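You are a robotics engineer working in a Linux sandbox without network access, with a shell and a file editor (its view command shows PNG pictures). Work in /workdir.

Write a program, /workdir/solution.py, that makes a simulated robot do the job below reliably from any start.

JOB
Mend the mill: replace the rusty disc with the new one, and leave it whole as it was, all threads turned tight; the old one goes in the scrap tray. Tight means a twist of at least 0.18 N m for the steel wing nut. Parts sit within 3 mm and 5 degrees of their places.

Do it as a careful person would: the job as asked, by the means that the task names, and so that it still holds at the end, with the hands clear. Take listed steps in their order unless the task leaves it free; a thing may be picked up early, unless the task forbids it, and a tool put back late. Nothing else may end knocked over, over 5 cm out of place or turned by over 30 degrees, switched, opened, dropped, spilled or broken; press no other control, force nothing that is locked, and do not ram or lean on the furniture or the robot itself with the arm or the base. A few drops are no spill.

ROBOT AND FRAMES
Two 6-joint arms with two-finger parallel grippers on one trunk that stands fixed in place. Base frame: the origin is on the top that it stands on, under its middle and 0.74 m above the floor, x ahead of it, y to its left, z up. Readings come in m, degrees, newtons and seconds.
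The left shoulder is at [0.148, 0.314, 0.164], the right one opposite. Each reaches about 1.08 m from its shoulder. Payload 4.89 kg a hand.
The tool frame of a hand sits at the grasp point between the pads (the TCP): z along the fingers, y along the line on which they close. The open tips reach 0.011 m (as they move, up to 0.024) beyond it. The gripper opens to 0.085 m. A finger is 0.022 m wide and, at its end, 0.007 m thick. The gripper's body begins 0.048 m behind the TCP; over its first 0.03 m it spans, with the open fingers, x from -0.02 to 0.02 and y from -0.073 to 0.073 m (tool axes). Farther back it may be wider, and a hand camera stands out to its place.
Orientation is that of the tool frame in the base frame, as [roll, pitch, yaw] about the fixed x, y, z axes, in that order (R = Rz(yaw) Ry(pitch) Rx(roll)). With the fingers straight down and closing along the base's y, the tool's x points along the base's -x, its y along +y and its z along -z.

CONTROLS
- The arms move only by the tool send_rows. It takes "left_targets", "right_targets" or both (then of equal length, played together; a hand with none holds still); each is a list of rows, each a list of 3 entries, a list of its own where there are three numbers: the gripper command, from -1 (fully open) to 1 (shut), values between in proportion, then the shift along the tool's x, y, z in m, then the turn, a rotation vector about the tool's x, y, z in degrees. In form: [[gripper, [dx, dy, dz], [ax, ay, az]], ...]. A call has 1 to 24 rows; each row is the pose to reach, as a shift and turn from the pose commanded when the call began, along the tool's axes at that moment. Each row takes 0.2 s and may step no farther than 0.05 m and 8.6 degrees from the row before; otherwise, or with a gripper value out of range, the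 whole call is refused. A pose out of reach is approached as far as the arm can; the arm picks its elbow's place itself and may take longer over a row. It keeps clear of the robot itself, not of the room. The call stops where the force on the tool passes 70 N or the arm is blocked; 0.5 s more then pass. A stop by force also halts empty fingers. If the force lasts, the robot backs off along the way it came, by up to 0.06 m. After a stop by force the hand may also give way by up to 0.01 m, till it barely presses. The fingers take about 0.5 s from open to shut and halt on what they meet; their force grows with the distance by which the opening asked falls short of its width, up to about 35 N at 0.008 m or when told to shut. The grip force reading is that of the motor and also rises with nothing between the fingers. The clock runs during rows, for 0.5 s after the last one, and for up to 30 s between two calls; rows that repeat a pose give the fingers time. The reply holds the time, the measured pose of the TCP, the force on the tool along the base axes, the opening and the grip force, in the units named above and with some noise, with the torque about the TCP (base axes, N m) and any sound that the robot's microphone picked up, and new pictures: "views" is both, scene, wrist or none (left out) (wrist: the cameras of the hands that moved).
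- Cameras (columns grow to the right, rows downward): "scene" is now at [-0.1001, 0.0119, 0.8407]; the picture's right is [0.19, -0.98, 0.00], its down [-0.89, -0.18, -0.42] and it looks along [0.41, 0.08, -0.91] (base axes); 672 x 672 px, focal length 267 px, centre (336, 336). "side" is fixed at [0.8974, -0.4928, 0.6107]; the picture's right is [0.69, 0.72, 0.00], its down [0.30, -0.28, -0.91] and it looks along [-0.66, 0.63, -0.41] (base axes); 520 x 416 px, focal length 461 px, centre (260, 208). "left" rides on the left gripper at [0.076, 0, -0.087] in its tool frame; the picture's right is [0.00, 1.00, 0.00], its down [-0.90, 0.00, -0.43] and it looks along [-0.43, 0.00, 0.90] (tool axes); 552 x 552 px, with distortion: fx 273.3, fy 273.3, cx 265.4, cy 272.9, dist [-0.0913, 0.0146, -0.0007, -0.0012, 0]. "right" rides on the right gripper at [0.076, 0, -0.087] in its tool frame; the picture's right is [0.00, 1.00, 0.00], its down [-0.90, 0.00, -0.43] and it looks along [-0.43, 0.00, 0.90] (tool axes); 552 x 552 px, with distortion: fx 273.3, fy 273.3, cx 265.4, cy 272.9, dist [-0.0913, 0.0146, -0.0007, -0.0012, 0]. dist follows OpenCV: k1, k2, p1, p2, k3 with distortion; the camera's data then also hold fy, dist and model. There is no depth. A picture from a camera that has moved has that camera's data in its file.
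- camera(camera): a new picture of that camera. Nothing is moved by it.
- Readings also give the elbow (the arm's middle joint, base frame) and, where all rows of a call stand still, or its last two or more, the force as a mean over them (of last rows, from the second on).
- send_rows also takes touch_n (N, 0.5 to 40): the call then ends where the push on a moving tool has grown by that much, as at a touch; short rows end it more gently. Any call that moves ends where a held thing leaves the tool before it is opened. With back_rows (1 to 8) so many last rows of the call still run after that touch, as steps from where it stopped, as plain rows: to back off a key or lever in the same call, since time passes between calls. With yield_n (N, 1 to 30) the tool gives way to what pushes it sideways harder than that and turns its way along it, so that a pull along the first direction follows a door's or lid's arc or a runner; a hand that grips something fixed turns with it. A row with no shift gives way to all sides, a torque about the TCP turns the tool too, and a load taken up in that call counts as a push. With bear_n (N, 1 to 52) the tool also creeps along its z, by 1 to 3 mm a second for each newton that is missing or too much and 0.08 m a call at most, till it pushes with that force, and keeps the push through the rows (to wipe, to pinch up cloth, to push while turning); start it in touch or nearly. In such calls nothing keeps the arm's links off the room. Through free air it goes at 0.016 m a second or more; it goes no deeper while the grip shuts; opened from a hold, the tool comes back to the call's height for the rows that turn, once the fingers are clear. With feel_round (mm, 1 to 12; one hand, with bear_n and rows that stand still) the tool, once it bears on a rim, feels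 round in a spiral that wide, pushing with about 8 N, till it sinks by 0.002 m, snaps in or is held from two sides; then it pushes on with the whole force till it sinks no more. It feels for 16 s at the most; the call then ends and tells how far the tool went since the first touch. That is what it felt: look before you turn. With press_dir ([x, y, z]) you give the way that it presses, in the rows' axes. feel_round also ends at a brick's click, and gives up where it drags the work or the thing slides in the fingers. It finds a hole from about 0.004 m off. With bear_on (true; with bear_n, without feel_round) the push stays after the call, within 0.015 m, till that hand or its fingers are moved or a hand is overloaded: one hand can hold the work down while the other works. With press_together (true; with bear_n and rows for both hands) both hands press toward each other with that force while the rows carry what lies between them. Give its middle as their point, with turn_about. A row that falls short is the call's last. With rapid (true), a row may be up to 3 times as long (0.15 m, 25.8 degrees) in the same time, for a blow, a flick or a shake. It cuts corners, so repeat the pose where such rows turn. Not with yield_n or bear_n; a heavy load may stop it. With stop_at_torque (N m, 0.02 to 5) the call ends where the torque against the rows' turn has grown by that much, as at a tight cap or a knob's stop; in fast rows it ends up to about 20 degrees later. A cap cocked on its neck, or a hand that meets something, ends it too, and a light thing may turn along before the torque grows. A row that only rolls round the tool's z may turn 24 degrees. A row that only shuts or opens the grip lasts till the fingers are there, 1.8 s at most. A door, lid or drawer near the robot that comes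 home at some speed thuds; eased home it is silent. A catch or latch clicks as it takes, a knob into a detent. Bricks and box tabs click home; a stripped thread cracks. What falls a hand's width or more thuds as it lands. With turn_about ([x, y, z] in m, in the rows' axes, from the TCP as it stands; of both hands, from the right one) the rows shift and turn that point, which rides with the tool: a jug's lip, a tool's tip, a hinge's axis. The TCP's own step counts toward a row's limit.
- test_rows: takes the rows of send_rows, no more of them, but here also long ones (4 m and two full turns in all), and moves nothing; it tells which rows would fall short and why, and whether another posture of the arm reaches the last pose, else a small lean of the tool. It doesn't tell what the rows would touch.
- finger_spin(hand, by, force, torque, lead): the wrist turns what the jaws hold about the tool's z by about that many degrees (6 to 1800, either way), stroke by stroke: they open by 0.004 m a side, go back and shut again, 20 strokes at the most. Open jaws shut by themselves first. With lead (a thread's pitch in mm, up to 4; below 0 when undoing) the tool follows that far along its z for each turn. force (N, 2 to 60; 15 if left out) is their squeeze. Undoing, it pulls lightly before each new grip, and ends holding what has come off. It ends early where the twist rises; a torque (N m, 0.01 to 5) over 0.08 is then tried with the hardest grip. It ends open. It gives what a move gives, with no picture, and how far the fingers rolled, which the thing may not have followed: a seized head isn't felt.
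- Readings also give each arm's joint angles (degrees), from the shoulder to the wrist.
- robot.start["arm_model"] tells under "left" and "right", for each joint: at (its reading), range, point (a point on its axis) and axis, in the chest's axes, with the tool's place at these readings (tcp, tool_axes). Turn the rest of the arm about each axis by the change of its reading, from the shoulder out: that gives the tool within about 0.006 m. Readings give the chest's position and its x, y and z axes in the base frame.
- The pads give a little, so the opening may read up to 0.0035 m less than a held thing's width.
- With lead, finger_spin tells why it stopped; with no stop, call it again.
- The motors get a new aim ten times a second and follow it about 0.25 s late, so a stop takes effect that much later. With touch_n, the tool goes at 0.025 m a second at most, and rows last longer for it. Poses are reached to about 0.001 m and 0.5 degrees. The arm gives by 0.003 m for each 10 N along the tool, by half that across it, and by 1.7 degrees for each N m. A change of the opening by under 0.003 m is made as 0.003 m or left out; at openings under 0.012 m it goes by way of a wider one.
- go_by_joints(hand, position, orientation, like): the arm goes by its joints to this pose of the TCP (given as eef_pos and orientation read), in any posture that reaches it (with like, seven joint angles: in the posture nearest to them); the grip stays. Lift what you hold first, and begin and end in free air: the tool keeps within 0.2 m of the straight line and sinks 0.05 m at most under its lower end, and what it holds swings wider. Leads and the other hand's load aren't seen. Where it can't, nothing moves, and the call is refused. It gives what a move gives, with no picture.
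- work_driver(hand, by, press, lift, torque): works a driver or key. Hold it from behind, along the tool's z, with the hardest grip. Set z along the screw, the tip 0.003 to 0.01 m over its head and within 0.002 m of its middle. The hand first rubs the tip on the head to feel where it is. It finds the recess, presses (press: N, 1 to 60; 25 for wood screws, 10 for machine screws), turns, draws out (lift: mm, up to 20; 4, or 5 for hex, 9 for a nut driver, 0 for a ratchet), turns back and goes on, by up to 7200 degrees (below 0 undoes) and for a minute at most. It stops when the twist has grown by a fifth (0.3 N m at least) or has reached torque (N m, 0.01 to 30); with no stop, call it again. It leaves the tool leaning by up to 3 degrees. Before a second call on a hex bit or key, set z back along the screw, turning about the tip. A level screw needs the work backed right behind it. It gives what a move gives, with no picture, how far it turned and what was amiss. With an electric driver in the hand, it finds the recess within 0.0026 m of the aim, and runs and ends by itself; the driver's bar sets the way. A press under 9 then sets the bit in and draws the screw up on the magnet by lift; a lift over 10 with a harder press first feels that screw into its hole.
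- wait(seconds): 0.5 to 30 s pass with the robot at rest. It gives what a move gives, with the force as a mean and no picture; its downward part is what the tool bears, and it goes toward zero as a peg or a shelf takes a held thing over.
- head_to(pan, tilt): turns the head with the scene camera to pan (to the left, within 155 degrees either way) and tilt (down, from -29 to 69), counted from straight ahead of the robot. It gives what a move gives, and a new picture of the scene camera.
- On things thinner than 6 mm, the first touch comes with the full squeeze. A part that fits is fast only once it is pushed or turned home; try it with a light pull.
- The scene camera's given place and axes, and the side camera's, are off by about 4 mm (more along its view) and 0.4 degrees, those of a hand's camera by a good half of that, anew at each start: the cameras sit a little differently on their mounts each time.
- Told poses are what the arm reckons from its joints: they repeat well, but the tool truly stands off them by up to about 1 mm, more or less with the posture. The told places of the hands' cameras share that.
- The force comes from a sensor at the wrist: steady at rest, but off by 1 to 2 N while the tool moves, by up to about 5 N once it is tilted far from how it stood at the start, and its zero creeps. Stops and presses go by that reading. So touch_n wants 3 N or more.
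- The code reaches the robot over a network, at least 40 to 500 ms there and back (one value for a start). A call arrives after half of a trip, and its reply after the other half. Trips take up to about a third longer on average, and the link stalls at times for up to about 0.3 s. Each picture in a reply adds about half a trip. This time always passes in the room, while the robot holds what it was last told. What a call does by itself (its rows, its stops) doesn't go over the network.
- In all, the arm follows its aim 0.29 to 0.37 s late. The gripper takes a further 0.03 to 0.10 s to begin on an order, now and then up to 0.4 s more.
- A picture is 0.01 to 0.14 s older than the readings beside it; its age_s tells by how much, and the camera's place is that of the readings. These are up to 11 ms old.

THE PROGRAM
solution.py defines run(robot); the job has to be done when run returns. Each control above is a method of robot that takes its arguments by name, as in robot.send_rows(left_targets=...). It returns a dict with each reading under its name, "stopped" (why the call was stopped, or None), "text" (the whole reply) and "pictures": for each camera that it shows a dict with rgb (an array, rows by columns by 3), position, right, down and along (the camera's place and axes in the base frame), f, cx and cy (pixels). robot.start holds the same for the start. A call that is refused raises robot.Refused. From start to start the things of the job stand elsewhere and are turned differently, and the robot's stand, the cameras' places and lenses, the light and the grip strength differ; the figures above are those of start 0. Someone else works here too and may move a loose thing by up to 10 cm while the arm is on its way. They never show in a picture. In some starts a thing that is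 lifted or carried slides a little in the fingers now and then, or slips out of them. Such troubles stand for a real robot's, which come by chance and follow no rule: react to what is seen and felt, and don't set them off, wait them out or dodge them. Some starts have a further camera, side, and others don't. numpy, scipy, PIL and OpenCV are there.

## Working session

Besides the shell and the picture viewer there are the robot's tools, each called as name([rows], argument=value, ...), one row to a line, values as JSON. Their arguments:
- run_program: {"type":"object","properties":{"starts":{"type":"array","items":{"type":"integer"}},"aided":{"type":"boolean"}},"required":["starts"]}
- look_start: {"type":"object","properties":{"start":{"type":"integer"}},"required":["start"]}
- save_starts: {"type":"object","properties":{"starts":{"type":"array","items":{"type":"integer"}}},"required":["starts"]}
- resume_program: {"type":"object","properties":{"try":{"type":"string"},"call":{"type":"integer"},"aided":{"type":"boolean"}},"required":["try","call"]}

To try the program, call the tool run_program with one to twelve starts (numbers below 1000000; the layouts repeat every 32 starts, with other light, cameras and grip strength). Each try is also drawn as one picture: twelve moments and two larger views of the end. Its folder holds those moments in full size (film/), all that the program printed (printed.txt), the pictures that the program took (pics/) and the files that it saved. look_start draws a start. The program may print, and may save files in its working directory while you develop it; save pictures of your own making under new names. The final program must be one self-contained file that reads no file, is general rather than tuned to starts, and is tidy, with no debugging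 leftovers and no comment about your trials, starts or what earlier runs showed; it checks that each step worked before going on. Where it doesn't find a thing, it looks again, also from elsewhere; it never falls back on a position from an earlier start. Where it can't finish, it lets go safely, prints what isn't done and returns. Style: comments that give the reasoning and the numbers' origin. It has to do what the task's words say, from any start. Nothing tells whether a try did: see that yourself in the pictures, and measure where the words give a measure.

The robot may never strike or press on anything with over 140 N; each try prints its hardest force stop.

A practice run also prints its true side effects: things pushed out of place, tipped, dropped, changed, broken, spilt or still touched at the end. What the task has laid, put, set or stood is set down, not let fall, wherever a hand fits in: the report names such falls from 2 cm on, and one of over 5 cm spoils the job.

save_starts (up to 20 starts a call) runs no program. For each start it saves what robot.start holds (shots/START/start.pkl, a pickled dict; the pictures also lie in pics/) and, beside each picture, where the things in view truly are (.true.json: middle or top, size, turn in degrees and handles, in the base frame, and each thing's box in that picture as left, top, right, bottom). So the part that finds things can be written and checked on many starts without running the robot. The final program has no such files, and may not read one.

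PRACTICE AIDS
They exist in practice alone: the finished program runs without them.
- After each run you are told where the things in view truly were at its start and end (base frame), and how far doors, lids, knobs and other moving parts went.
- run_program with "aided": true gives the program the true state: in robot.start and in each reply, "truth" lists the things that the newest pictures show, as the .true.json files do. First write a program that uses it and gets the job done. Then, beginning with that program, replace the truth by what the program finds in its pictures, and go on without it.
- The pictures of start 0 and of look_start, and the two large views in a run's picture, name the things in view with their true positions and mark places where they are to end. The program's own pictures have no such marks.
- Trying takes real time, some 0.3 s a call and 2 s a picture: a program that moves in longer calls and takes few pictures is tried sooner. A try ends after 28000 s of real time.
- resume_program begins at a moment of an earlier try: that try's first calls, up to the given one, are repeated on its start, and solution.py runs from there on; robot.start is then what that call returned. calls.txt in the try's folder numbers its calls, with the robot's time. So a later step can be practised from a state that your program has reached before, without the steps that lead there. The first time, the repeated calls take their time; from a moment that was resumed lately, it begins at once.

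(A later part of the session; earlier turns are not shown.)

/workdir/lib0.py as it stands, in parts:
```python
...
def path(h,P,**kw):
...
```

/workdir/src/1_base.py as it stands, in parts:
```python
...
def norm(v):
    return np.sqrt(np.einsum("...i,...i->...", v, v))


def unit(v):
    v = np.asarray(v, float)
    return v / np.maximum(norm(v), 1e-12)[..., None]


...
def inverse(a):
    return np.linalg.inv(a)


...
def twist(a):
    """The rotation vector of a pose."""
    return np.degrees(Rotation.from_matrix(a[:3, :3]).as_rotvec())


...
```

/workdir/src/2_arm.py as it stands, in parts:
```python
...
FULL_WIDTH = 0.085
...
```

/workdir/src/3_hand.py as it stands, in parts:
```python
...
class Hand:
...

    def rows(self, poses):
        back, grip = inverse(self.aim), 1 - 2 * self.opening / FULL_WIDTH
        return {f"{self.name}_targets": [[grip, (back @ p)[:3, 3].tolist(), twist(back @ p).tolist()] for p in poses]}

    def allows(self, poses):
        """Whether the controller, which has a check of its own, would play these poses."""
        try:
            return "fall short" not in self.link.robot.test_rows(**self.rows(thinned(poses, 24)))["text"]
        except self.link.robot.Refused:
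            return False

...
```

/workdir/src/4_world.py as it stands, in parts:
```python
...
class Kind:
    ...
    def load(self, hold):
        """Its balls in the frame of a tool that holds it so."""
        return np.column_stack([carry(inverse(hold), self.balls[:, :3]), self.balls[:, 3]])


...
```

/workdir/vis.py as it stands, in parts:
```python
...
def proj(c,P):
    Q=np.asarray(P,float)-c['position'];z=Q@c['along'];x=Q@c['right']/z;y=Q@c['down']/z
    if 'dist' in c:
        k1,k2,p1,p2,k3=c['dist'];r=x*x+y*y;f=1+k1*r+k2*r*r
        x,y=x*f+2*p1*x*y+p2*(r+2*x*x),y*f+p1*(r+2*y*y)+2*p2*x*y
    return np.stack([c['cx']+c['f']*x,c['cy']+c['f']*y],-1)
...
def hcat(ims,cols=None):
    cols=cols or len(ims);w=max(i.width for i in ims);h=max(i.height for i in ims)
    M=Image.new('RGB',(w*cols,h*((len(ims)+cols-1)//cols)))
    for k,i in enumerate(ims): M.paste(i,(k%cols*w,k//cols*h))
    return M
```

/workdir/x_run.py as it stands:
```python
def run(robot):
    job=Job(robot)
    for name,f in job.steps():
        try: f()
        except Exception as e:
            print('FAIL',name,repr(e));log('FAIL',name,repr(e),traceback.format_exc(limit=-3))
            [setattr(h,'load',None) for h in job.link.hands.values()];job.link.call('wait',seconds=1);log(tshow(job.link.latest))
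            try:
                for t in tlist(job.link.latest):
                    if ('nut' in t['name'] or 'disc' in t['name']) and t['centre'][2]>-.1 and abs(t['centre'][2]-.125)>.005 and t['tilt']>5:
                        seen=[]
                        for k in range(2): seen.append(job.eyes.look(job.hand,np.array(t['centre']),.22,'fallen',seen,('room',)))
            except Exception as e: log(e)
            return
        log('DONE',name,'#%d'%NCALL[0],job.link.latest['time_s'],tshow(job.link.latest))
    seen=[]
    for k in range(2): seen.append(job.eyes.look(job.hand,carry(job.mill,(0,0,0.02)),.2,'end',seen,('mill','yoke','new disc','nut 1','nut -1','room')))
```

```bash
cd /workdir; for s in 2 3 1 19; do echo == $s; grep 'refused' runs/029_start$s/log.txt | cut -c1-520 | awk 'NR%4==1' | head -5; done
```

```text
== 2
    refused by test #40 [  49.7 -184.2   57.2] best 15 right hand would fall short: row 12, 13, 14, 15 (row 12: joint 6 at its end (1 is at the shoulder); short by 0.002 m and 54.0 degrees; another posture of the arm reaches the last pose)
    refused by test #60 [ 21.9 -57.1 176.9] best 16 right hand would fall short: row 10 (row 10: the arm would meet the robot's body; short by 0.025 m and 230.0 degrees; another posture of the arm reaches the last pose)
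    refused by test #64 [ 29.3 -53.1 179.8] best 16 right hand would fall short: row 9 (row 9: the arm would meet the robot's body; short by 0.031 m and 216.0 degrees; another posture of the arm reaches the last pose)
    refused by test #68 [ 26.4 -51.6 174.5] best 16 right hand would fall short: row 9 (row 9: the arm would meet the robot's body; short by 0.019 m and 215.0 degrees; another posture of the arm reaches the last pose)
    refused by test #72 [ 25.5 -52.8 179.2] best 16 right hand would fall short: row 10 (row 10: the arm would meet the robot's body; short by 0.019 m and 213.0 degrees; another posture of the arm reaches the last pose)
== 3
    refused by test #27 [ 50.2 141.4 229.9] best 13 right hand would fall short: row 12 (row 12: the arm would meet the robot's body; short by 0.009 m and 326.0 degrees; another posture of the arm reaches the last pose)
    refused by test #47 [ -10.  -120.    70.2] travel 24 right hand would fall short: row 15, 16, 17, 18, 19, 20, 21, 22, 23, 24 (row 15: joint 6 at its end (1 is at the shoulder); short by 0.009 m and 114.0 degrees; another posture of the arm reaches the last pose)
    refused by test #65 [ -10.  -120.    70.2] travel 24 right hand would fall short: row 17, 18, 19, 20, 21, 22, 23, 24 (row 17: joint 6 at its end (1 is at the shoulder); short by 0.007 m and 118.0 degrees; another posture of the arm reaches the last pose)
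    refused by test #83 [ -10.  -120.    70.2] travel 24 right hand would fall short: row 17, 18, 19, 20, 21, 22, 23, 24 (row 17: joint 6 at its end (1 is at the shoulder); short by 0.007 m and 115.0 degrees; another posture of the arm reaches the last pose)
    refused by test #122 [ 29.5  62.3 176.5] best 16 right hand would fall short: row 11 (row 11: the arm would meet the robot's body; short by 0.059 m and 208.0 degrees; another posture of the arm reaches the last pose)
== 1
    refused by test #26 [ 96.1  68.4 229.9] best 13 right hand would fall short: row 10, 11, 12, 13 (row 10: joint 6 at its end (1 is at the shoulder); short by 0.004 m and 155.0 degrees; another posture of the arm reaches the last pose)
    refused by test #30 [147.5 -54.4 229.9] best 13 right hand would fall short: row 11, 12, 13 (row 11: joint 6 at its end (1 is at the shoulder); short by 0.003 m and 177.0 degrees; another posture of the arm reaches the last pose)
    refused by test #43 [ 109.1 -240.1   59.9] best 15 right hand would fall short: row 11, 12, 13, 14, 15 (row 11: joint 6 at its end (1 is at the shoulder); short by 0.003 m and 34.0 degrees; another posture of the arm reaches the last pose)
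    refused by test #85 [ -58.  -251.2   36. ] best 15 right hand would fall short: row 12, 13, 14, 15 (row 12: joint 6 at its end (1 is at the shoulder); short by 0.001 m and 23.0 degrees; another posture of the arm reaches the last pose)
    refused by test #89 [ -58.  -271.2   36. ] best 15 right hand would fall short: row 12 (row 12: the arm would meet the robot's body; short by 0.014 m and 284.0 degrees; another posture of the arm reaches the last pose)
== 19
    refused by test #30 [ 96.4 118.1 229.9] best 13 right hand would fall short: row 10, 11, 12, 13 (row 10: joint 6 at its end (1 is at the shoulder); short by 0.002 m and 158.0 degrees; another posture of the arm reaches the last pose)
    refused by test #34 [147.4  -4.8 229.9] best 13 right hand would fall short: row 11, 12, 13 (row 11: joint 6 at its end (1 is at the shoulder); short by 0.004 m and 170.0 degrees; another posture of the arm reaches the last pose)
    refused by test #86 [ -58.  -241.2   36. ] best 15 right hand would fall short: row 12 (row 12: the arm would meet the robot's body; short by 0.017 m and 286.0 degrees; another posture of the arm reaches the last pose)
    refused by test #90 [ -58.  -261.2   36. ] best 15 right hand would fall short: row 12 (row 12: the arm would meet the robot's body; short by 0.016 m and 286.0 degrees; another posture of the arm reaches the last pose)
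    refused by test #94 [ -72.9 -241.2   36. ] best 15 right hand would fall short: row 12, 13, 14, 15 (row 12: joint 6 at its end (1 is at the shoulder); short by 0.002 m and 24.0 degrees; another posture of the arm reaches the last pose)
```

```bash
cd /workdir && cat runs/029_start0/log.txt | cut -c1-330 | head -20; python3 - <<'E'
s=open('src/3_hand.py').read()
old=s[s.index("    def rows(self, poses):"):s.index("    def allows(")]
new='''    def rows(self, poses):
        rows, grip, last = [], 1 - 2 * self.opening / FULL_WIDTH, np.zeros(3)
        for step in inverse(self.aim) @ np.array(poses):
            spin = twist(step)                         # past half a turn it has to go on, not flip over
            last = min((spin + whole * unit(spin) for whole in (0, -360, 360)), key=lambda v: norm(v - last))
            rows.append([grip, step[:3, 3].tolist(), last.tolist()])
        return {f"{self.name}_targets": rows}

'''
s=s.replace(old,new);open('src/3_hand.py','w').write(s)
E
python3 - <<'E'
import pickle,glob,numpy as np
from scipy.spatial.transform import Rotation as R
n=0;tot=0
for f in sorted(glob.glob('/workdir/runs/029_start*/refused.pkl')):
    for r in pickle.load(open(f,'rb')):
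        v=np.array([np.degrees(R.from_matrix((np.linalg.inv(r['aim'])@p)[:3,:3]).as_rotvec()) for p in r['poses']])
        wrap=(np.linalg.norm(np.diff(np.vstack([[0,0,0],v]),axis=0),axis=1)>200).any();tot+=1;n+=wrap
        if not wrap: print(f[13:26],len(v),r['poses'][-1][:3,3].round(3),r['text'][28:170])
print(n,tot)
E
```

```text
    refused by test #7 [ 452.6 -423.3 1028.4] best 13 right hand would fall short: row 9 (row 9: joint 3 at its end (1 is at the shoulder); short by 0.057 m and 298.0 degrees; another posture of the arm reaches the last pose)
    refused by test #8 [ 440.3 -321.3 1028.4] best 13 right hand would fall short: row 9 (row 9: joint 3 at its end (1 is at the shoulder); short by 0.054 m and 300.0 degrees; another posture of the arm reaches the last pose)
    refused by test #9 [ 402.  -225.9 1028.4] best 13 right hand would fall short: row 10 (row 10: joint 3 at its end (1 is at the shoulder); short by 0.055 m and 300.0 degrees; another posture of the arm reaches the last pose)
FAIL prepare Trouble('there is no room to park') Traceback (most recent call last):
  File "solution.py", line 685, in survey
    goal,a,b=idle.best(opts,lambda p,a,b:[p],out,'park')
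             ~~~~~~~~~^^^^^^^^^^^^^^^^^^^^^^^^^^^^^^^^^^
  File "solution.py", line 1137, in best
    o=_best(s,options,way,cost,purpose,**w)
  File "solution.py", line 459, in best
    raise Trouble(f"there is no room to {purpose}")
<run_path>.Trouble: there is no room to park

N[135,173,21]/0/42 y[108,100,124]/90/25 n[134,160,125]/90/36 n[134,40,125]/90/36 R[92,100,124]/90/84
/029_start19/ 12 [0.063 0.045 0.199]  row 10 (row 10: the arm would meet the robot's body; short by 0.006 m and 0.0 degrees; another posture of the arm reaches the last pose)
327 328
```

```bash
cd /workdir; ./build.sh src/1_base.py src/2_arm.py src/3_hand.py src/4_world.py x_truth.py src/6_job.py x_log.py x_run.py; OMP_NUM_THREADS=1 python3 x_mock.py 0 3 | cut -c1-300
```

```text
1165 solution.py
3 0.1 t 395 cpu 25 park:(0.07 0.03),90,0|62 look:33|84 look:9|15 look:99|29 look:40|38 look:157|22 look:8|41 pick:0,0,0|16 stand:(-0.01 -0.12),90|14 take:75,10,17|14 turn:0|7 stand:(-0.01 -0.22)|8 take:83,25,7|5 turn:-5|2 stand:(-0.03 -0.28)|8 slide:1,85,15|7 look:28|36 draw:72,16,13|5 reach:220,25|
```

run_program(starts=[0,1,2,3,4,8,11,13,17,19], aided=true)

```text
start 0: the program ran to its end; ended at 365 s after 173 calls; force stops 0; side effects: none; picture: runs/030_start0/film.png
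truly, at the start (base frame, m): new disc middle [0.135, 0.173, 0.021], turned -25.0 degrees; mill yoke middle [0.108, 0.1, 0.124], turned 0.0 degrees; steel wing nut middle [0.134, 0.16, 0.125], turned -3.0 degrees; steel wing nut middle [0.134, 0.04, 0.125], turned -3.0 degrees; rusty disc middle [0.092, 0.1, 0.124], turned 180.0 degrees; nix scrap top [0.145, -0.12, 0.004], turned 87.0 degrees
truly, at the end (base frame, m): new disc middle [0.135, 0.173, 0.021], turned -25.0 degrees; mill yoke middle [0.144, 0.1, 0.124], turned 0.0 degrees; steel wing nut middle [0.21, 0.079, 0.01], turned -165.0 degrees; steel wing nut middle [0.205, -0.002, 0.01], turned -165.0 degrees; rusty disc middle [0.14, -0.118, 0.025], turned -24.0 degrees; nix scrap top [0.145, -0.12, 0.004], turned 87.0 degrees; scrap tray middle [0.145, -0.12, 0.015], turned 87.0 degrees
truly, parts that move: hand mill crank turns from 0 (shut) to 360 (open) degrees: 0 at the start, 0 to 0 on the way, 0 at the end
FAIL fit disc KeyError('new disc')

start 1: the program ran to its end; ended at 372 s after 173 calls; force stops 0; side effects: none; picture: runs/030_start1/film.png
truly, at the start (base frame, m): new disc middle [0.109, -0.244, 0.021], turned -148.0 degrees; mill yoke middle [0.092, 0.0, 0.124], turned 180.0 degrees; steel wing nut middle [0.066, -0.06, 0.125], turned 177.0 degrees; steel wing nut middle [0.066, 0.06, 0.125], turned 177.0 degrees; rusty disc middle [0.108, 0.0, 0.124], turned 0.0 degrees; nix scrap top [0.093, 0.232, 0.004], turned -56.0 degrees; leaflet middle [0.376, 0.277, 0.133], turned -73.0 degrees; hand mill crank middle [0.315, -0.001, 0.053], turned to 0.0 degrees (shut 0.0, open 360.0)
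truly, at the end (base frame, m): new disc middle [0.007, -0.171, 0.021], turned -118.0 degrees; mill yoke middle [0.056, 0.0, 0.124], turned 180.0 degrees; steel wing nut middle [-0.025, -0.319, 0.01], turned 0.0 degrees; steel wing nut middle [-0.01, -0.26, 0.01], turned -15.0 degrees; rusty disc middle [0.101, 0.231, 0.025], turned -163.0 degrees; nix scrap top [0.093, 0.232, 0.004], turned -55.0 degrees; hand mill crank middle [0.315, -0.001, 0.053], turned to 0.0 degrees (shut 0.0, open 360.0); scrap tray middle [0.093, 0.232, 0.015], turned -55.0 degrees
truly, parts that move: hand mill crank turns from 0 (shut) to 360 (open) degrees: 0 at the start, 0 to 0 on the way, 0 at the end
FAIL fit disc Dropped('a part slipped out of the fingers')

start 2: the program ran to its end; ended at 740 s after 316 calls; force stops 0; side effects: none; picture: runs/030_start2/film.png
truly, at the start (base frame, m): new disc middle [0.057, -0.188, 0.021], turned 73.0 degrees; mill yoke middle [0.092, -0.1, 0.124], turned 180.0 degrees; steel wing nut middle [0.066, -0.16, 0.125], turned 177.0 degrees; steel wing nut middle [0.066, -0.04, 0.125], turned 177.0 degrees; rusty disc middle [0.108, -0.1, 0.124], turned 0.0 degrees; nix scrap top [0.168, 0.08, 0.004], turned -84.0 degrees; hand mill crank middle [0.315, -0.101, 0.053], turned to 0.0 degrees (shut 0.0, open 360.0); leaflet middle [0.373, 0.174, 0.133], turned -91.0 degrees
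truly, at the end (base frame, m): new disc middle [0.108, -0.1, 0.124], turned 90.0 degrees; mill yoke middle [0.093, -0.1, 0.124], turned -46.0 degrees; steel wing nut middle [0.066, -0.16, 0.125], turned 90.0 degrees; steel wing nut middle [0.066, -0.04, 0.125], turned 90.0 degrees; rusty disc middle [0.17, 0.078, 0.025], turned 125.0 degrees; nix scrap top [0.168, 0.08, 0.004], turned -84.0 degrees; scrap tray middle [0.168, 0.08, 0.015], turned -84.0 degrees; hand mill crank middle [0.315, -0.101, 0.053], turned to 0.0 degrees (shut 0.0, open 360.0)
truly, parts that move: hand mill crank turns from 0 (shut) to 360 (open) degrees: 0 at the start, 0 to 0 on the way, 0 at the end

start 3: the program ran to its end; ended at 172 s after 89 calls; force stops 0; side effects: none; picture: runs/030_start3/film.png
truly, at the start (base frame, m): new disc middle [0.325, 0.02, 0.021], turned 133.0 degrees; mill yoke middle [0.092, 0.1, 0.124], turned 180.0 degrees; steel wing nut middle [0.066, 0.04, 0.125], turned 177.0 degrees; steel wing nut middle [0.066, 0.16, 0.125], turned 177.0 degrees; rusty disc middle [0.108, 0.1, 0.124], turned 0.0 degrees; nix scrap top [0.038, 0.191, 0.004], turned -73.0 degrees; leaflet middle [0.426, 0.418, 0.133], turned -90.0 degrees; hand mill crank middle [0.315, 0.099, 0.053], turned to 0.0 degrees (shut 0.0, open 360.0)
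truly, at the end (base frame, m): new disc middle [-0.01, -0.12, 0.021], turned 41.0 degrees; mill yoke middle [0.093, 0.1, 0.124], turned -180.0 degrees; steel wing nut middle [0.066, 0.04, 0.125], turned 179.0 degrees; steel wing nut middle [0.045, -0.102, 0.01], turned 109.0 degrees; rusty disc middle [0.108, 0.1, 0.124], turned 0.0 degrees; nix scrap top [0.038, 0.191, 0.004], turned -73.0 degrees; hand mill crank middle [0.315, 0.099, 0.053], turned to 0.0 degrees (shut 0.0, open 360.0); scrap tray middle [0.038, 0.191, 0.015], turned -73.0 degrees
truly, parts that move: hand mill crank turns from 0 (shut) to 360 (open) degrees: 0 at the start, 0 to 0 on the way, 0 at the end
FAIL undo 1 Dropped('a part slipped out of the fingers')

start 4: the program ran to its end; ended at 412 s after 188 calls; force stops 0; side effects: none; picture: runs/030_start4/film.png
truly, at the start (base frame, m): new disc middle [0.301, -0.201, 0.021], turned 93.0 degrees; mill yoke middle [0.093, -0.1, 0.124], turned -180.0 degrees; steel wing nut middle [0.066, -0.16, 0.125], turned 177.0 degrees; steel wing nut middle [0.066, -0.04, 0.125], turned 177.0 degrees; rusty disc middle [0.108, -0.1, 0.124], turned 0.0 degrees; nix scrap top [0.209, 0.169, 0.004], turned -94.0 degrees; hand mill crank middle [0.315, -0.101, 0.053], turned to 0.0 degrees (shut 0.0, open 360.0)
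truly, at the end (base frame, m): new disc middle [0.108, -0.1, 0.124], turned 90.0 degrees; mill yoke middle [0.061, -0.1, 0.124], turned -180.0 degrees; steel wing nut middle [-0.009, -0.3, 0.01], turned -15.0 degrees; steel wing nut middle [-0.008, -0.22, 0.01], turned 15.0 degrees; rusty disc middle [0.21, 0.168, 0.025], turned 160.0 degrees; nix scrap top [0.209, 0.169, 0.004], turned -94.0 degrees; hand mill crank middle [0.315, -0.101, 0.053], turned to 0.0 degrees (shut 0.0, open 360.0); scrap tray middle [0.209, 0.169, 0.015], turned -94.0 degrees
truly, parts that move: hand mill crank turns from 0 (shut) to 360 (open) degrees: 0 at the start, 0 to 0 on the way, 0 at the end
FAIL yoke in Trouble('the yoke sticks on its studs')

start 8: the program ran to its end; ended at 364 s after 161 calls; force stops 0; side effects: none; picture: runs/030_start8/film.png
truly, at the start (base frame, m): new disc middle [0.265, -0.275, 0.021], turned -40.0 degrees; mill yoke middle [0.093, -0.1, 0.124], turned -180.0 degrees; steel wing nut middle [0.066, -0.16, 0.125], turned 177.0 degrees; steel wing nut middle [0.066, -0.04, 0.125], turned 177.0 degrees; rusty disc middle [0.108, -0.1, 0.124], turned 0.0 degrees; nix scrap top [0.069, 0.159, 0.004], turned -130.0 degrees; hand mill crank middle [0.315, -0.101, 0.053], turned to 0.0 degrees (shut 0.0, open 360.0); leaflet middle [0.414, 0.13, 0.133], turned -103.0 degrees
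truly, at the end (base frame, m): new disc middle [0.06, -0.149, 0.021], turned 48.0 degrees; mill yoke middle [0.056, -0.1, 0.124], turned 180.0 degrees; steel wing nut middle [-0.008, -0.301, 0.01], turned -15.0 degrees; steel wing nut middle [-0.009, -0.22, 0.01], turned 15.0 degrees; rusty disc middle [0.073, 0.157, 0.025], turned 150.0 degrees; nix scrap top [0.069, 0.159, 0.004], turned -130.0 degrees; scrap tray middle [0.069, 0.159, 0.015], turned -130.0 degrees; hand mill crank middle [0.315, -0.101, 0.053], turned to 0.0 degrees (shut 0.0, open 360.0)
truly, parts that move: hand mill crank turns from 0 (shut) to 360 (open) degrees: 0 at the start, 0 to 0 on the way, 0 at the end
FAIL fit disc Trouble('there is no room to pick up the new disc')

start 11: the program ran to its end; ended at 148 s after 77 calls; force stops 0; side effects: none; picture: runs/030_start11/film.png
truly, at the start (base frame, m): new disc middle [0.043, -0.166, 0.021], turned 65.0 degrees; mill yoke middle [0.092, 0.0, 0.124], turned 180.0 degrees; steel wing nut middle [0.066, -0.06, 0.125], turned 177.0 degrees; steel wing nut middle [0.066, 0.06, 0.125], turned 177.0 degrees; rusty disc middle [0.108, 0.0, 0.124], turned 0.0 degrees; nix scrap top [0.124, 0.234, 0.004], turned -84.0 degrees; leaflet middle [0.403, 0.245, 0.133], turned -93.0 degrees; hand mill crank middle [0.315, -0.001, 0.053], turned to -0.0 degrees (shut 0.0, open 360.0)
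truly, at the end (base frame, m): new disc middle [-0.009, -0.12, 0.021], turned -22.0 degrees; mill yoke middle [0.093, 0.0, 0.124], turned -180.0 degrees; steel wing nut middle [0.066, -0.06, 0.125], turned -177.0 degrees; steel wing nut middle [0.024, -0.317, 0.01], turned -129.0 degrees; rusty disc middle [0.108, 0.0, 0.124], turned 0.0 degrees; nix scrap top [0.124, 0.234, 0.004], turned -84.0 degrees; hand mill crank middle [0.315, -0.001, 0.053], turned to -0.0 degrees (shut 0.0, open 360.0)
truly, parts that move: hand mill crank turns from 0 (shut) to 360 (open) degrees: -0 at the start, -0 to -0 on the way, -0 at the end
FAIL undo 1 Dropped('a part slipped out of the fingers')

start 13: the program ran to its end; ended at 715 s after 324 calls; force stops 0; side effects: none; picture: runs/030_start13/film.png
truly, at the start (base frame, m): new disc middle [0.228, -0.031, 0.021], turned 177.0 degrees; mill yoke middle [0.092, 0.1, 0.124], turned 180.0 degrees; steel wing nut middle [0.066, 0.04, 0.125], turned 177.0 degrees; steel wing nut middle [0.066, 0.16, 0.125], turned 177.0 degrees; rusty disc middle [0.108, 0.1, 0.124], turned 0.0 degrees; nix scrap top [0.046, 0.236, 0.004], turned -51.0 degrees; leaflet middle [0.459, 0.321, 0.133], turned -96.0 degrees
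truly, at the end (base frame, m): new disc middle [0.108, 0.1, 0.124], turned -90.0 degrees; mill yoke middle [0.093, 0.1, 0.124], turned -57.0 degrees; steel wing nut middle [0.066, 0.04, 0.125], turned 90.0 degrees; steel wing nut middle [0.066, 0.16, 0.125], turned 90.0 degrees; rusty disc middle [0.052, 0.233, 0.025], turned 138.0 degrees; nix scrap top [0.046, 0.236, 0.004], turned -51.0 degrees; scrap tray middle [0.046, 0.236, 0.015], turned -51.0 degrees; hand mill crank middle [0.315, 0.099, 0.053], turned to 0.0 degrees (shut 0.0, open 360.0)
truly, parts that move: hand mill crank turns from 0 (shut) to 360 (open) degrees: 0 at the start, 0 to 0 on the way, 0 at the end

start 17: the program ran to its end; ended at 274 s after 118 calls; force stops 0; side effects: none; picture: runs/030_start17/film.png
truly, at the start (base frame, m): new disc middle [0.259, -0.176, 0.021], turned -42.0 degrees; mill yoke middle [0.093, -0.05, 0.124], turned -180.0 degrees; steel wing nut middle [0.066, -0.11, 0.125], turned 177.0 degrees; steel wing nut middle [0.066, 0.01, 0.125], turned 177.0 degrees; rusty disc middle [0.108, -0.05, 0.124], turned 0.0 degrees; nix scrap top [0.04, 0.149, 0.004], turned -95.0 degrees; leaflet middle [0.449, 0.222, 0.133], turned -96.0 degrees; hand mill crank middle [0.315, -0.051, 0.053], turned to 0.0 degrees (shut 0.0, open 360.0)
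truly, at the end (base frame, m): new disc middle [-0.01, -0.151, 0.021], turned 49.0 degrees; mill yoke middle [0.092, -0.05, 0.124], turned -174.0 degrees; steel wing nut middle [-0.025, -0.31, 0.01], turned -15.0 degrees; steel wing nut middle [-0.01, -0.25, 0.01], turned 15.0 degrees; rusty disc middle [0.108, -0.05, 0.124], turned 0.0 degrees; nix scrap top [0.04, 0.149, 0.004], turned -95.0 degrees; hand mill crank middle [0.315, -0.051, 0.053], turned to 0.0 degrees (shut 0.0, open 360.0)
truly, parts that move: hand mill crank turns from 0 (shut) to 360 (open) degrees: 0 at the start, 0 to 0 on the way, 0 at the end
FAIL undo -1 Dropped('a part slipped out of the fingers')

start 19: the program ran to its end; ended at 710 s after 325 calls; force stops 0; side effects: none; picture: runs/030_start19/film.png
truly, at the start (base frame, m): new disc middle [0.024, -0.115, 0.021], turned 107.0 degrees; mill yoke middle [0.092, 0.05, 0.124], turned 180.0 degrees; steel wing nut middle [0.066, -0.01, 0.125], turned 177.0 degrees; steel wing nut middle [0.066, 0.11, 0.125], turned 177.0 degrees; rusty disc middle [0.108, 0.05, 0.124], turned 0.0 degrees; nix scrap top [0.066, 0.153, 0.004], turned -81.0 degrees; leaflet middle [0.372, 0.379, 0.133], turned -97.0 degrees
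truly, at the end (base frame, m): new disc middle [0.107, 0.05, 0.124], turned 87.0 degrees; mill yoke middle [0.093, 0.05, 0.124], turned -61.0 degrees; steel wing nut middle [0.066, -0.01, 0.125], turned -90.0 degrees; steel wing nut middle [0.066, 0.11, 0.125], turned 90.0 degrees; rusty disc middle [0.069, 0.151, 0.025], turned 126.0 degrees; nix scrap top [0.066, 0.153, 0.004], turned -81.0 degrees; scrap tray middle [0.066, 0.153, 0.015], turned -81.0 degrees; hand mill crank middle [0.315, 0.049, 0.053], turned to 0.0 degrees (shut 0.0, open 360.0)
truly, parts that move: hand mill crank turns from 0 (shut) to 360 (open) degrees: 0 at the start, 0 to 0 on the way, 0 at the end
```

```bash
cd /workdir; for s in 2 13 19; do echo == $s; grep -E 'twist|tight' runs/030_start$s/log.txt | cut -c1-130 | awk '/tight at/{print prev2; print prev; print} {prev2=prev; prev=$0}'; done; echo; for s in 1 3 11 17 4; do echo == $s; grep -B7 -A0 -E '^FAIL' runs/030_start$s/log.txt | cut -c1-190; tail -4 runs/030_start$s/log.txt | grep -E '^N' | cut -c1-200; done
```

```text
== 2
      twist 0.297 0 [  7.8 -13.1  21.7] [16.  11.1 -0.4] [49. -7.  4.]
      twist 0.335 0 [  7.4 -13.6  21.5] [17.8 12.6  0. ] [ 52. -10.   4.]
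   tight at stroke 24
      twist 0.284 0 [10.5 -8.4 21.3] [11.  18.3 -4.2] [ 40. -10.   4.]
      twist 0.305 0 [10.3 -8.8 21.4] [13.4 18.2 -4. ] [ 43. -13.   3.]
   tight at stroke 24
== 13
      twist 0.289 0 [10.1 -9.1 21.5] [11.3 18.5 -0.9] [49. -4. 10.]
      twist 0.301 0 [10.  -9.2 21.6] [13.8 17.3 -1. ] [57. -4. 10.]
   tight at stroke 24
      twist 0.294 0 [11.3 -4.6 21.3] [ 4.5 24.1 -0.7] [49.  0. 10.]
      twist 0.305 0 [11.3 -5.  21.4] [ 4.5 25.  -3.6] [51. -4.  6.]
   tight at stroke 24
== 19
      twist 0.296 0 [10.4 -7.9 21.4] [10.  20.9  1.7] [52.  8. 14.]
      twist 0.316 0 [10.2 -8.2 21.4] [10.1 22.9  0.8] [58.  4. 16.]
   tight at stroke 24
      twist 0.300 0 [  8.2 -12.4  21.5] [12.2 18.2  1.4] [62.  5. 22.]
      twist 0.322 0 [  7.9 -12.7  21.4] [14.3 17.7  2. ] [71.  0. 18.]
   tight at stroke 24

== 1
DONE scrap #156 339.7 N[-10,-160,21]/0/42 y[56,0,124]/93/29 n[-25,-319,10]/0/20 n[-10,-260,10]/0/20 R[101,231,25]/0/42
   best look [56] gap 28
   find new disc [-0.01, -0.16, 0.021] -104.0 0
   clasp ['new disc'] #169 366.0 w 27.0 [3.1 1.3 0.9] N[-10,-161,21]/0/42 y[56,0,124]/93/29 n[-25,-319,10]/0/20 n[-10,-260,10]/0/20 R[101,231,25]/0/42
      held 367.5 new d [ 5.7  0.1 13.4] at [ -20.3 -161.1   59.2] tilt 0 w 0.027
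    #172 370.2 row 6 (right hand): the held thing left the tool  [   8.7 -156.4  114.5] [2.4, 1.3, -0.7] 0.0
      held 370.2 new d [69.8 41.  49.1] at [   8.7 -156.4  114.5] tilt 0 w 0.0
FAIL fit disc Dropped('a part slipped out of the fingers') Traceback (most recent call last):
N[7,-171,21]/0/42 y[56,0,124]/93/29 n[-25,-319,10]/0/20 n[-10,-260,10]/0/20 R[101,231,25]/0/42
== 3
   best turn a nut [0] gap 7
   clasp ['nut'] #83 161.9 w 4.0 [-1.6  2.5  1.7] N[-10,-120,21]/0/42 y[93,100,124]/90/25 n[66,40,125]/90/36 n[60,160,125]/91/38 R[108,100,124]/90/84
      held 163.7 steel [12.2  0.5 11. ] at [ 35.4 160.8 132.3] tilt 91 w 0.004
      held 165.2 steel [11.4  0.4 10.7] at [ 25.2 166.7 170.2] tilt 91 w 0.004
   best stand a nut [[-10.0, -220.0, 0.0]] gap 8
    #88 170.4 row 15 (right hand): the held thing left the tool ['heard: thud'] [  70.5 -131.6  280.5] [-1.4, -0.8, 2.4] 0.0
      held 170.4 steel [-168.7 -136.6   80.9] at [  70.5 -131.6  280.5] tilt 90 w 0.0
FAIL undo 1 Dropped('a part slipped out of the fingers') Traceback (most recent call last):
N[-10,-120,21]/0/42 y[93,100,124]/90/25 n[66,40,125]/90/36 n[45,-102,10]/0/20 R[108,100,124]/90/84
== 11
   clasp ['nut'] #70 134.9 w 3.9 [-2.  -0.9  1. ] N[-9,-120,21]/0/42 y[93,0,124]/90/25 n[66,-60,125]/90/36 n[60,60,125]/90/39 R[108,0,124]/90/84
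      held 136.4 steel [11.9 -0.6 10.3] at [ 35.8  62.9 131.2] tilt 90 w 0.0039
      held 137.8 steel [12.2 -0.5 10.5] at [ 25.5  82.  164.3] tilt 90 w 0.0039
   best stand a nut [[-10.0, -220.0, 0.0]] gap 8
      held 144.4 steel [11.3 -0.1 10.2] at [  46.8 -215.4  221.9] tilt 105 w 0.0039
    #76 146.7 row 9 (right hand): the held thing left the tool ['heard: thud'] [   9.4 -200.7  149.9] [1.4, -0.5, 1.2] 0.0
      held 146.7 new d [ 10.9 152.2  13.8] at [   9.4 -200.7  149.9] tilt 0 w 0.0
FAIL undo 1 Dropped('a part slipped out of the fingers') Traceback (most recent call last):
N[-9,-120,21]/0/42 y[93,0,124]/90/25 n[66,-60,125]/90/36 n[24,-317,10]/0/20 R[108,0,124]/90/84
== 17
      held 260.7 steel [12.2  0.2 10.2] at [  35.6 -109.7  131.7] tilt 91 w 0.004
      held 262.2 steel [12.1  0.8 10.6] at [  24.6 -110.1  170.1] tilt 91 w 0.004
   best stand a nut [[-25.0, -310.0, 0.0]] gap 8
      held 268.4 steel [11.9 -0.7 11. ] at [ -38.8 -278.4   67.2] tilt 43 w 0.004
      held 270.6 steel [11.8  0.4 11.5] at [ -31.8 -308.2   54.4] tilt 1 w 0.004
    #117 272.2 row 5 (right hand): the held thing left the tool  [ -31.7 -308.3   41.8] [1.3, 6.3, -0.7] 0.0
      held 272.2 steel [29.   0.1 14.7] at [ -31.7 -308.3   41.8] tilt 0 w 0.0
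FAIL undo -1 Dropped('a part slipped out of the fingers') Traceback (most recent call last):
N[-10,-151,21]/0/42 y[92,-50,124]/90/25 n[-25,-310,10]/0/20 n[-10,-250,10]/0/20 R[108,-50,124]/90/84
== 4
   push_on ['new disc'] #176 394.7 w 25.6 [-0.2  1.6 -4.2] N[108,-100,126]/90/110 y[56,-100,124]/93/29 n[-9,-300,10]/0/20 n[-8,-220,10]/0/20 R[210,168,25]/0/42
   let_go [] #177 396.0 w 40.3 [ 1.2  1.4 -0.4] N[108,-100,124]/90/111 y[56,-100,124]/93/29 n[-9,-300,10]/0/20 n[-8,-220,10]/0/20 R[210,168,25]/0/42
DONE fit disc #178 397.5 N[108,-100,124]/90/111 y[56,-100,124]/93/29 n[-9,-300,10]/0/20 n[-8,-220,10]/0/20 R[210,168,25]/0/42
   best slide the yoke [-1, 75, 0] gap 6
   clasp ['yoke'] #184 405.2 w 16.6 [ 1.5  0.8 -0.2] N[108,-100,124]/90/111 y[56,-100,124]/93/29 n[-9,-300,10]/0/20 n[-8,-220,10]/0/20 R[210,168,25]/0/42
    #185 406.8 row 4 (right hand): touch  [  65.1 -159.6  138.4] [1.9, 0.2, -0.4] 0.0166
   let_go [] #186 408.1 w 30.1 [ 1.2  1.  -0.6] N[108,-100,124]/90/111 y[61,-100,124]/93/29 n[-9,-300,10]/0/20 n[-8,-220,10]/0/20 R[210,168,25]/0/42
FAIL yoke in Trouble('the yoke sticks on its studs') Traceback (most recent call last):
N[108,-100,124]/90/111 y[61,-100,124]/93/29 n[-9,-300,10]/0/20 n[-8,-220,10]/0/20 R[210,168,25]/0/42
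```

```bash
cd /workdir
cat > sh.py <<'E'
import pickle,glob,sys,numpy as np
from PIL import Image,ImageDraw
import vis
def shots(pat):
    for f in sorted(glob.glob(f'/workdir/runs/{pat}/shots.pkl')):
        for k,s in enumerate(pickle.load(open(f,'rb'))):
            s['run']=f.split('/')[-2];s['k']=k;yield s
def sheet(L,out,cols=4,w=400):
    ims=[]
    for s in L:
        I=Image.fromarray(s['pic']['rgb']).resize((w,w));ImageDraw.Draw(I).text((3,3),f"{s['run']} {s['k']} {s['tag']}",fill=(0,255,255));ims.append(I)
    vis.hcat(ims,cols).save(out)
if __name__=='__main__':
    L=[s for s in shots(sys.argv[1]) if any(t in s['tag'] for t in sys.argv[2].split(','))]
    a,b,c=(list(map(int,sys.argv[3].split(':')))+[1])[:3] if len(sys.argv)>3 else (0,99,1)
    print(len(L));sheet(L[a:b:c],'/tmp/s.png',int(sys.argv[4]) if len(sys.argv)>4 else 4,int(sys.argv[5]) if len(sys.argv)>5 else 400)
E
python3 sh.py '030_*' glance 0:12
```

```text
20
```

View /tmp/s.png

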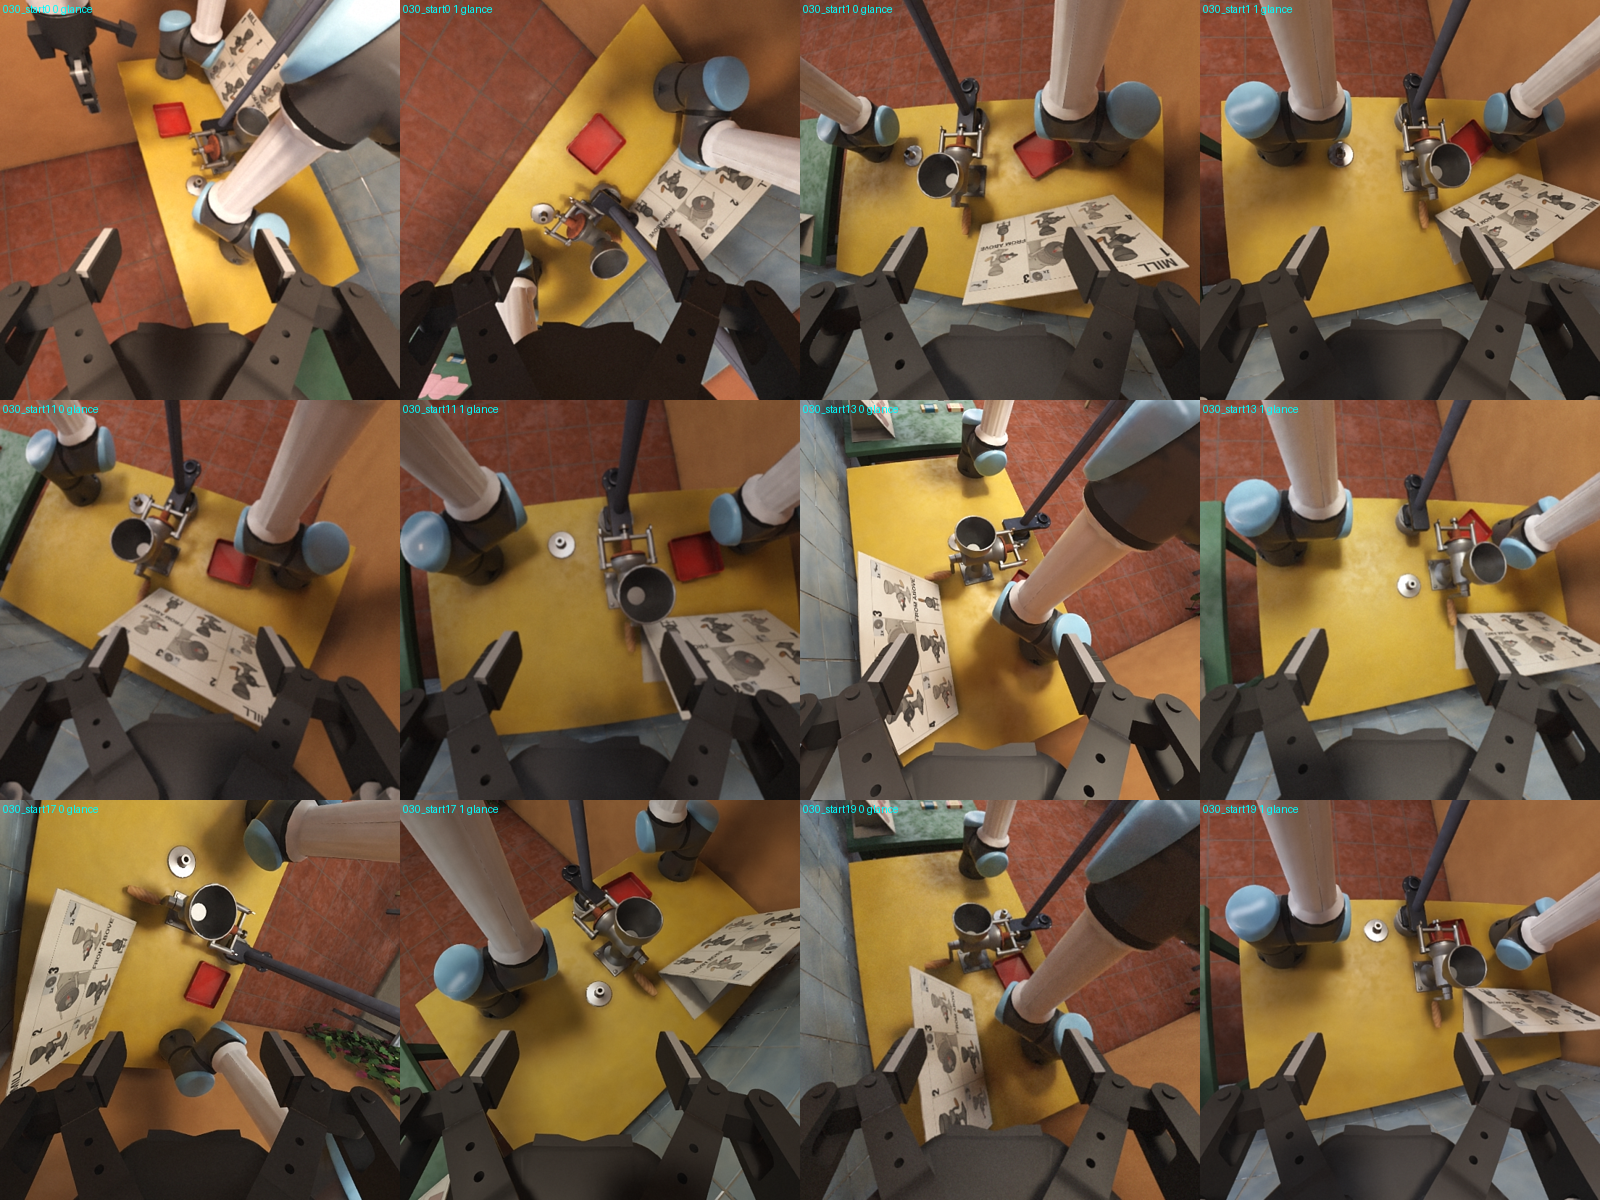

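```bash
cd /workdir && python3 sh.py '030_start1*' mill,over 0:15 5 340
```

```text
25
```

View /tmp/s.png

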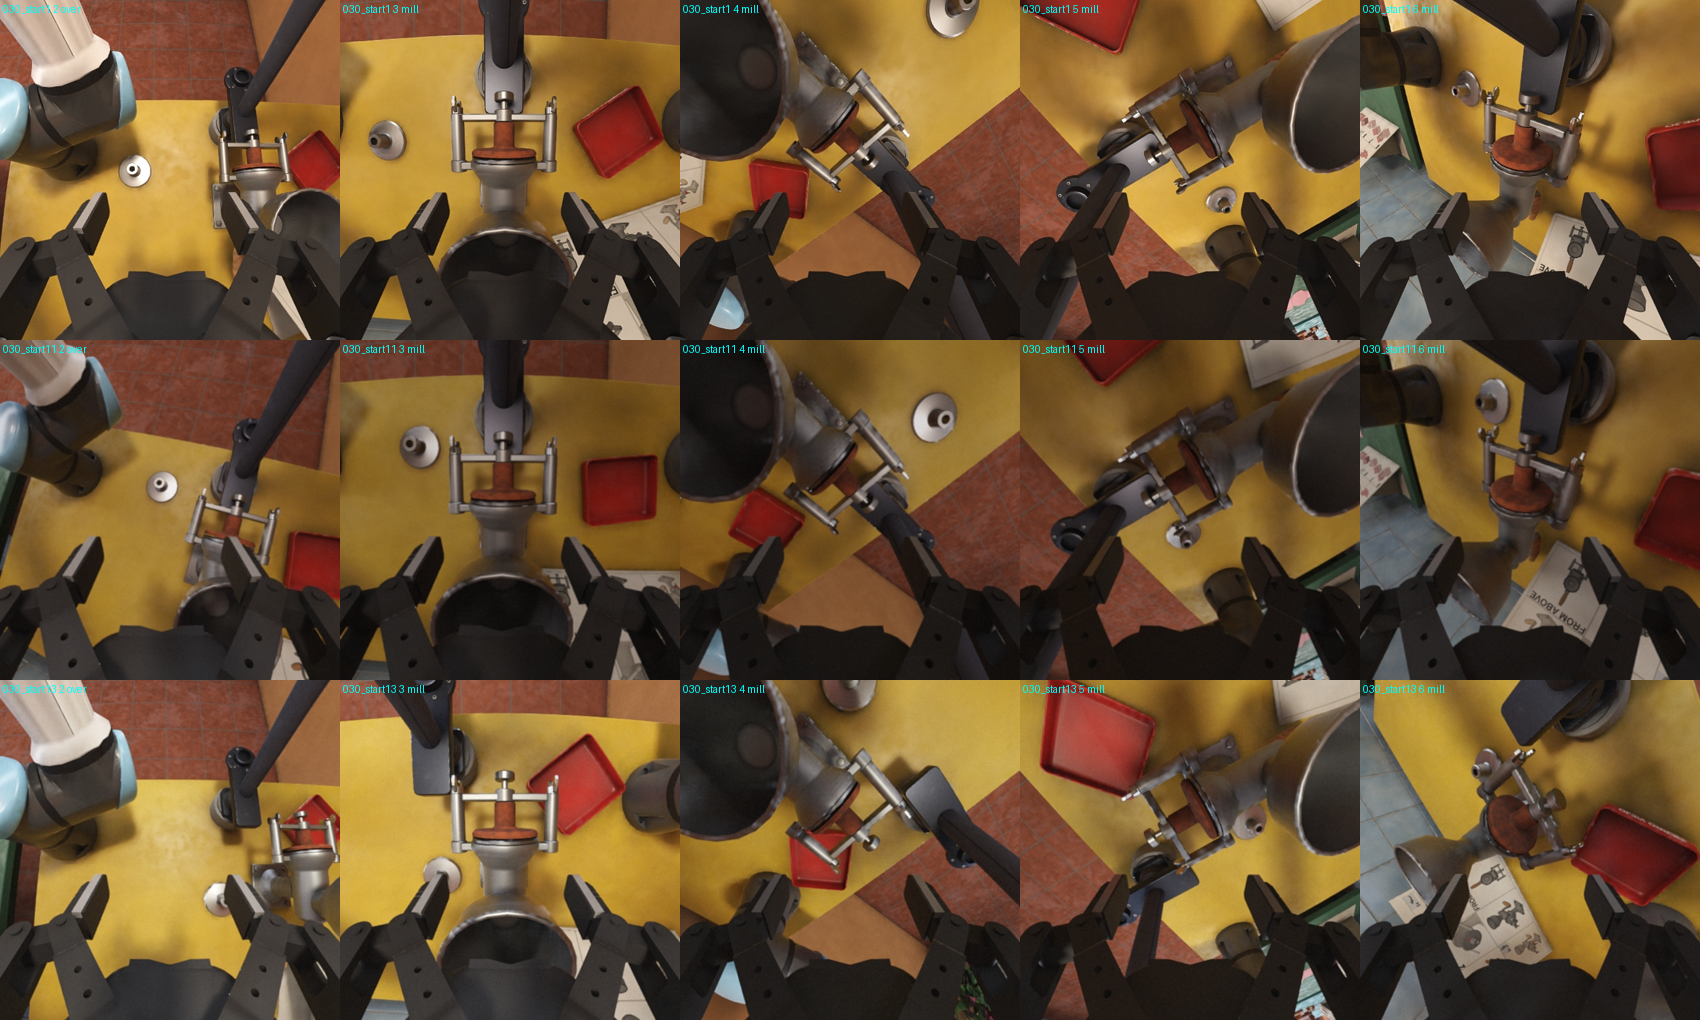

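```bash
cd /workdir && python3 - <<'E'
import sh,vis,numpy as np
from PIL import Image,ImageDraw
ims=[]
for s in list(sh.shots('030_*'))+list(sh.shots('029_start8')):
    if s['tag'] in('nut 1','nut -1','fallen'):
        c={k:np.array(v) if isinstance(v,list) else v for k,v in s['pic'].items()}
        for t in s['truth']:
            if 'nut' in t['name'] and t['centre'][2]<.03:
                u,v=vis.proj(c,t['centre'])
                if 40<u<510 and 40<v<400:
                    I=Image.fromarray(c['rgb']).crop((int(u)-40,int(v)-40,int(u)+40,int(v)+40)).resize((320,320),Image.BICUBIC);ImageDraw.Draw(I).text((2,2),s['run']+s['tag']);ims.append(I)
print(len(ims));vis.hcat(ims[:15],5).save('/tmp/s.png')
E
python3 sh.py '030_*' held,end 0:30:1 5 300 >/dev/null; cp /tmp/s.png /tmp/s2.png
python3 - <<'E'
import sys;sys.path.insert(0,'/workdir')
import sh,vis,numpy as np
from PIL import Image,ImageDraw
ims=[]
for s in list(sh.shots('030_*'))+list(sh.shots('029_start8')):
    if s['tag'] in('nut 1','nut -1','fallen'):
        c={k:np.array(v) if isinstance(v,list) else v for k,v in s['pic'].items()}
        for t in s['truth']:
            if 'nut' in t['name'] and t['centre'][2]<.03:
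                u,v=vis.proj(c,t['centre'])
                if 40<u<510 and 40<v<400:
                    I=Image.fromarray(c['rgb']).crop((int(u)-40,int(v)-40,int(u)+40,int(v)+40)).resize((320,320),Image.BICUBIC);ImageDraw.Draw(I).text((2,2),s['run']+s['tag']);ims.append(I)
vis.hcat(ims[:15],5).save('/tmp/s.png')
E
```

```text
10
```

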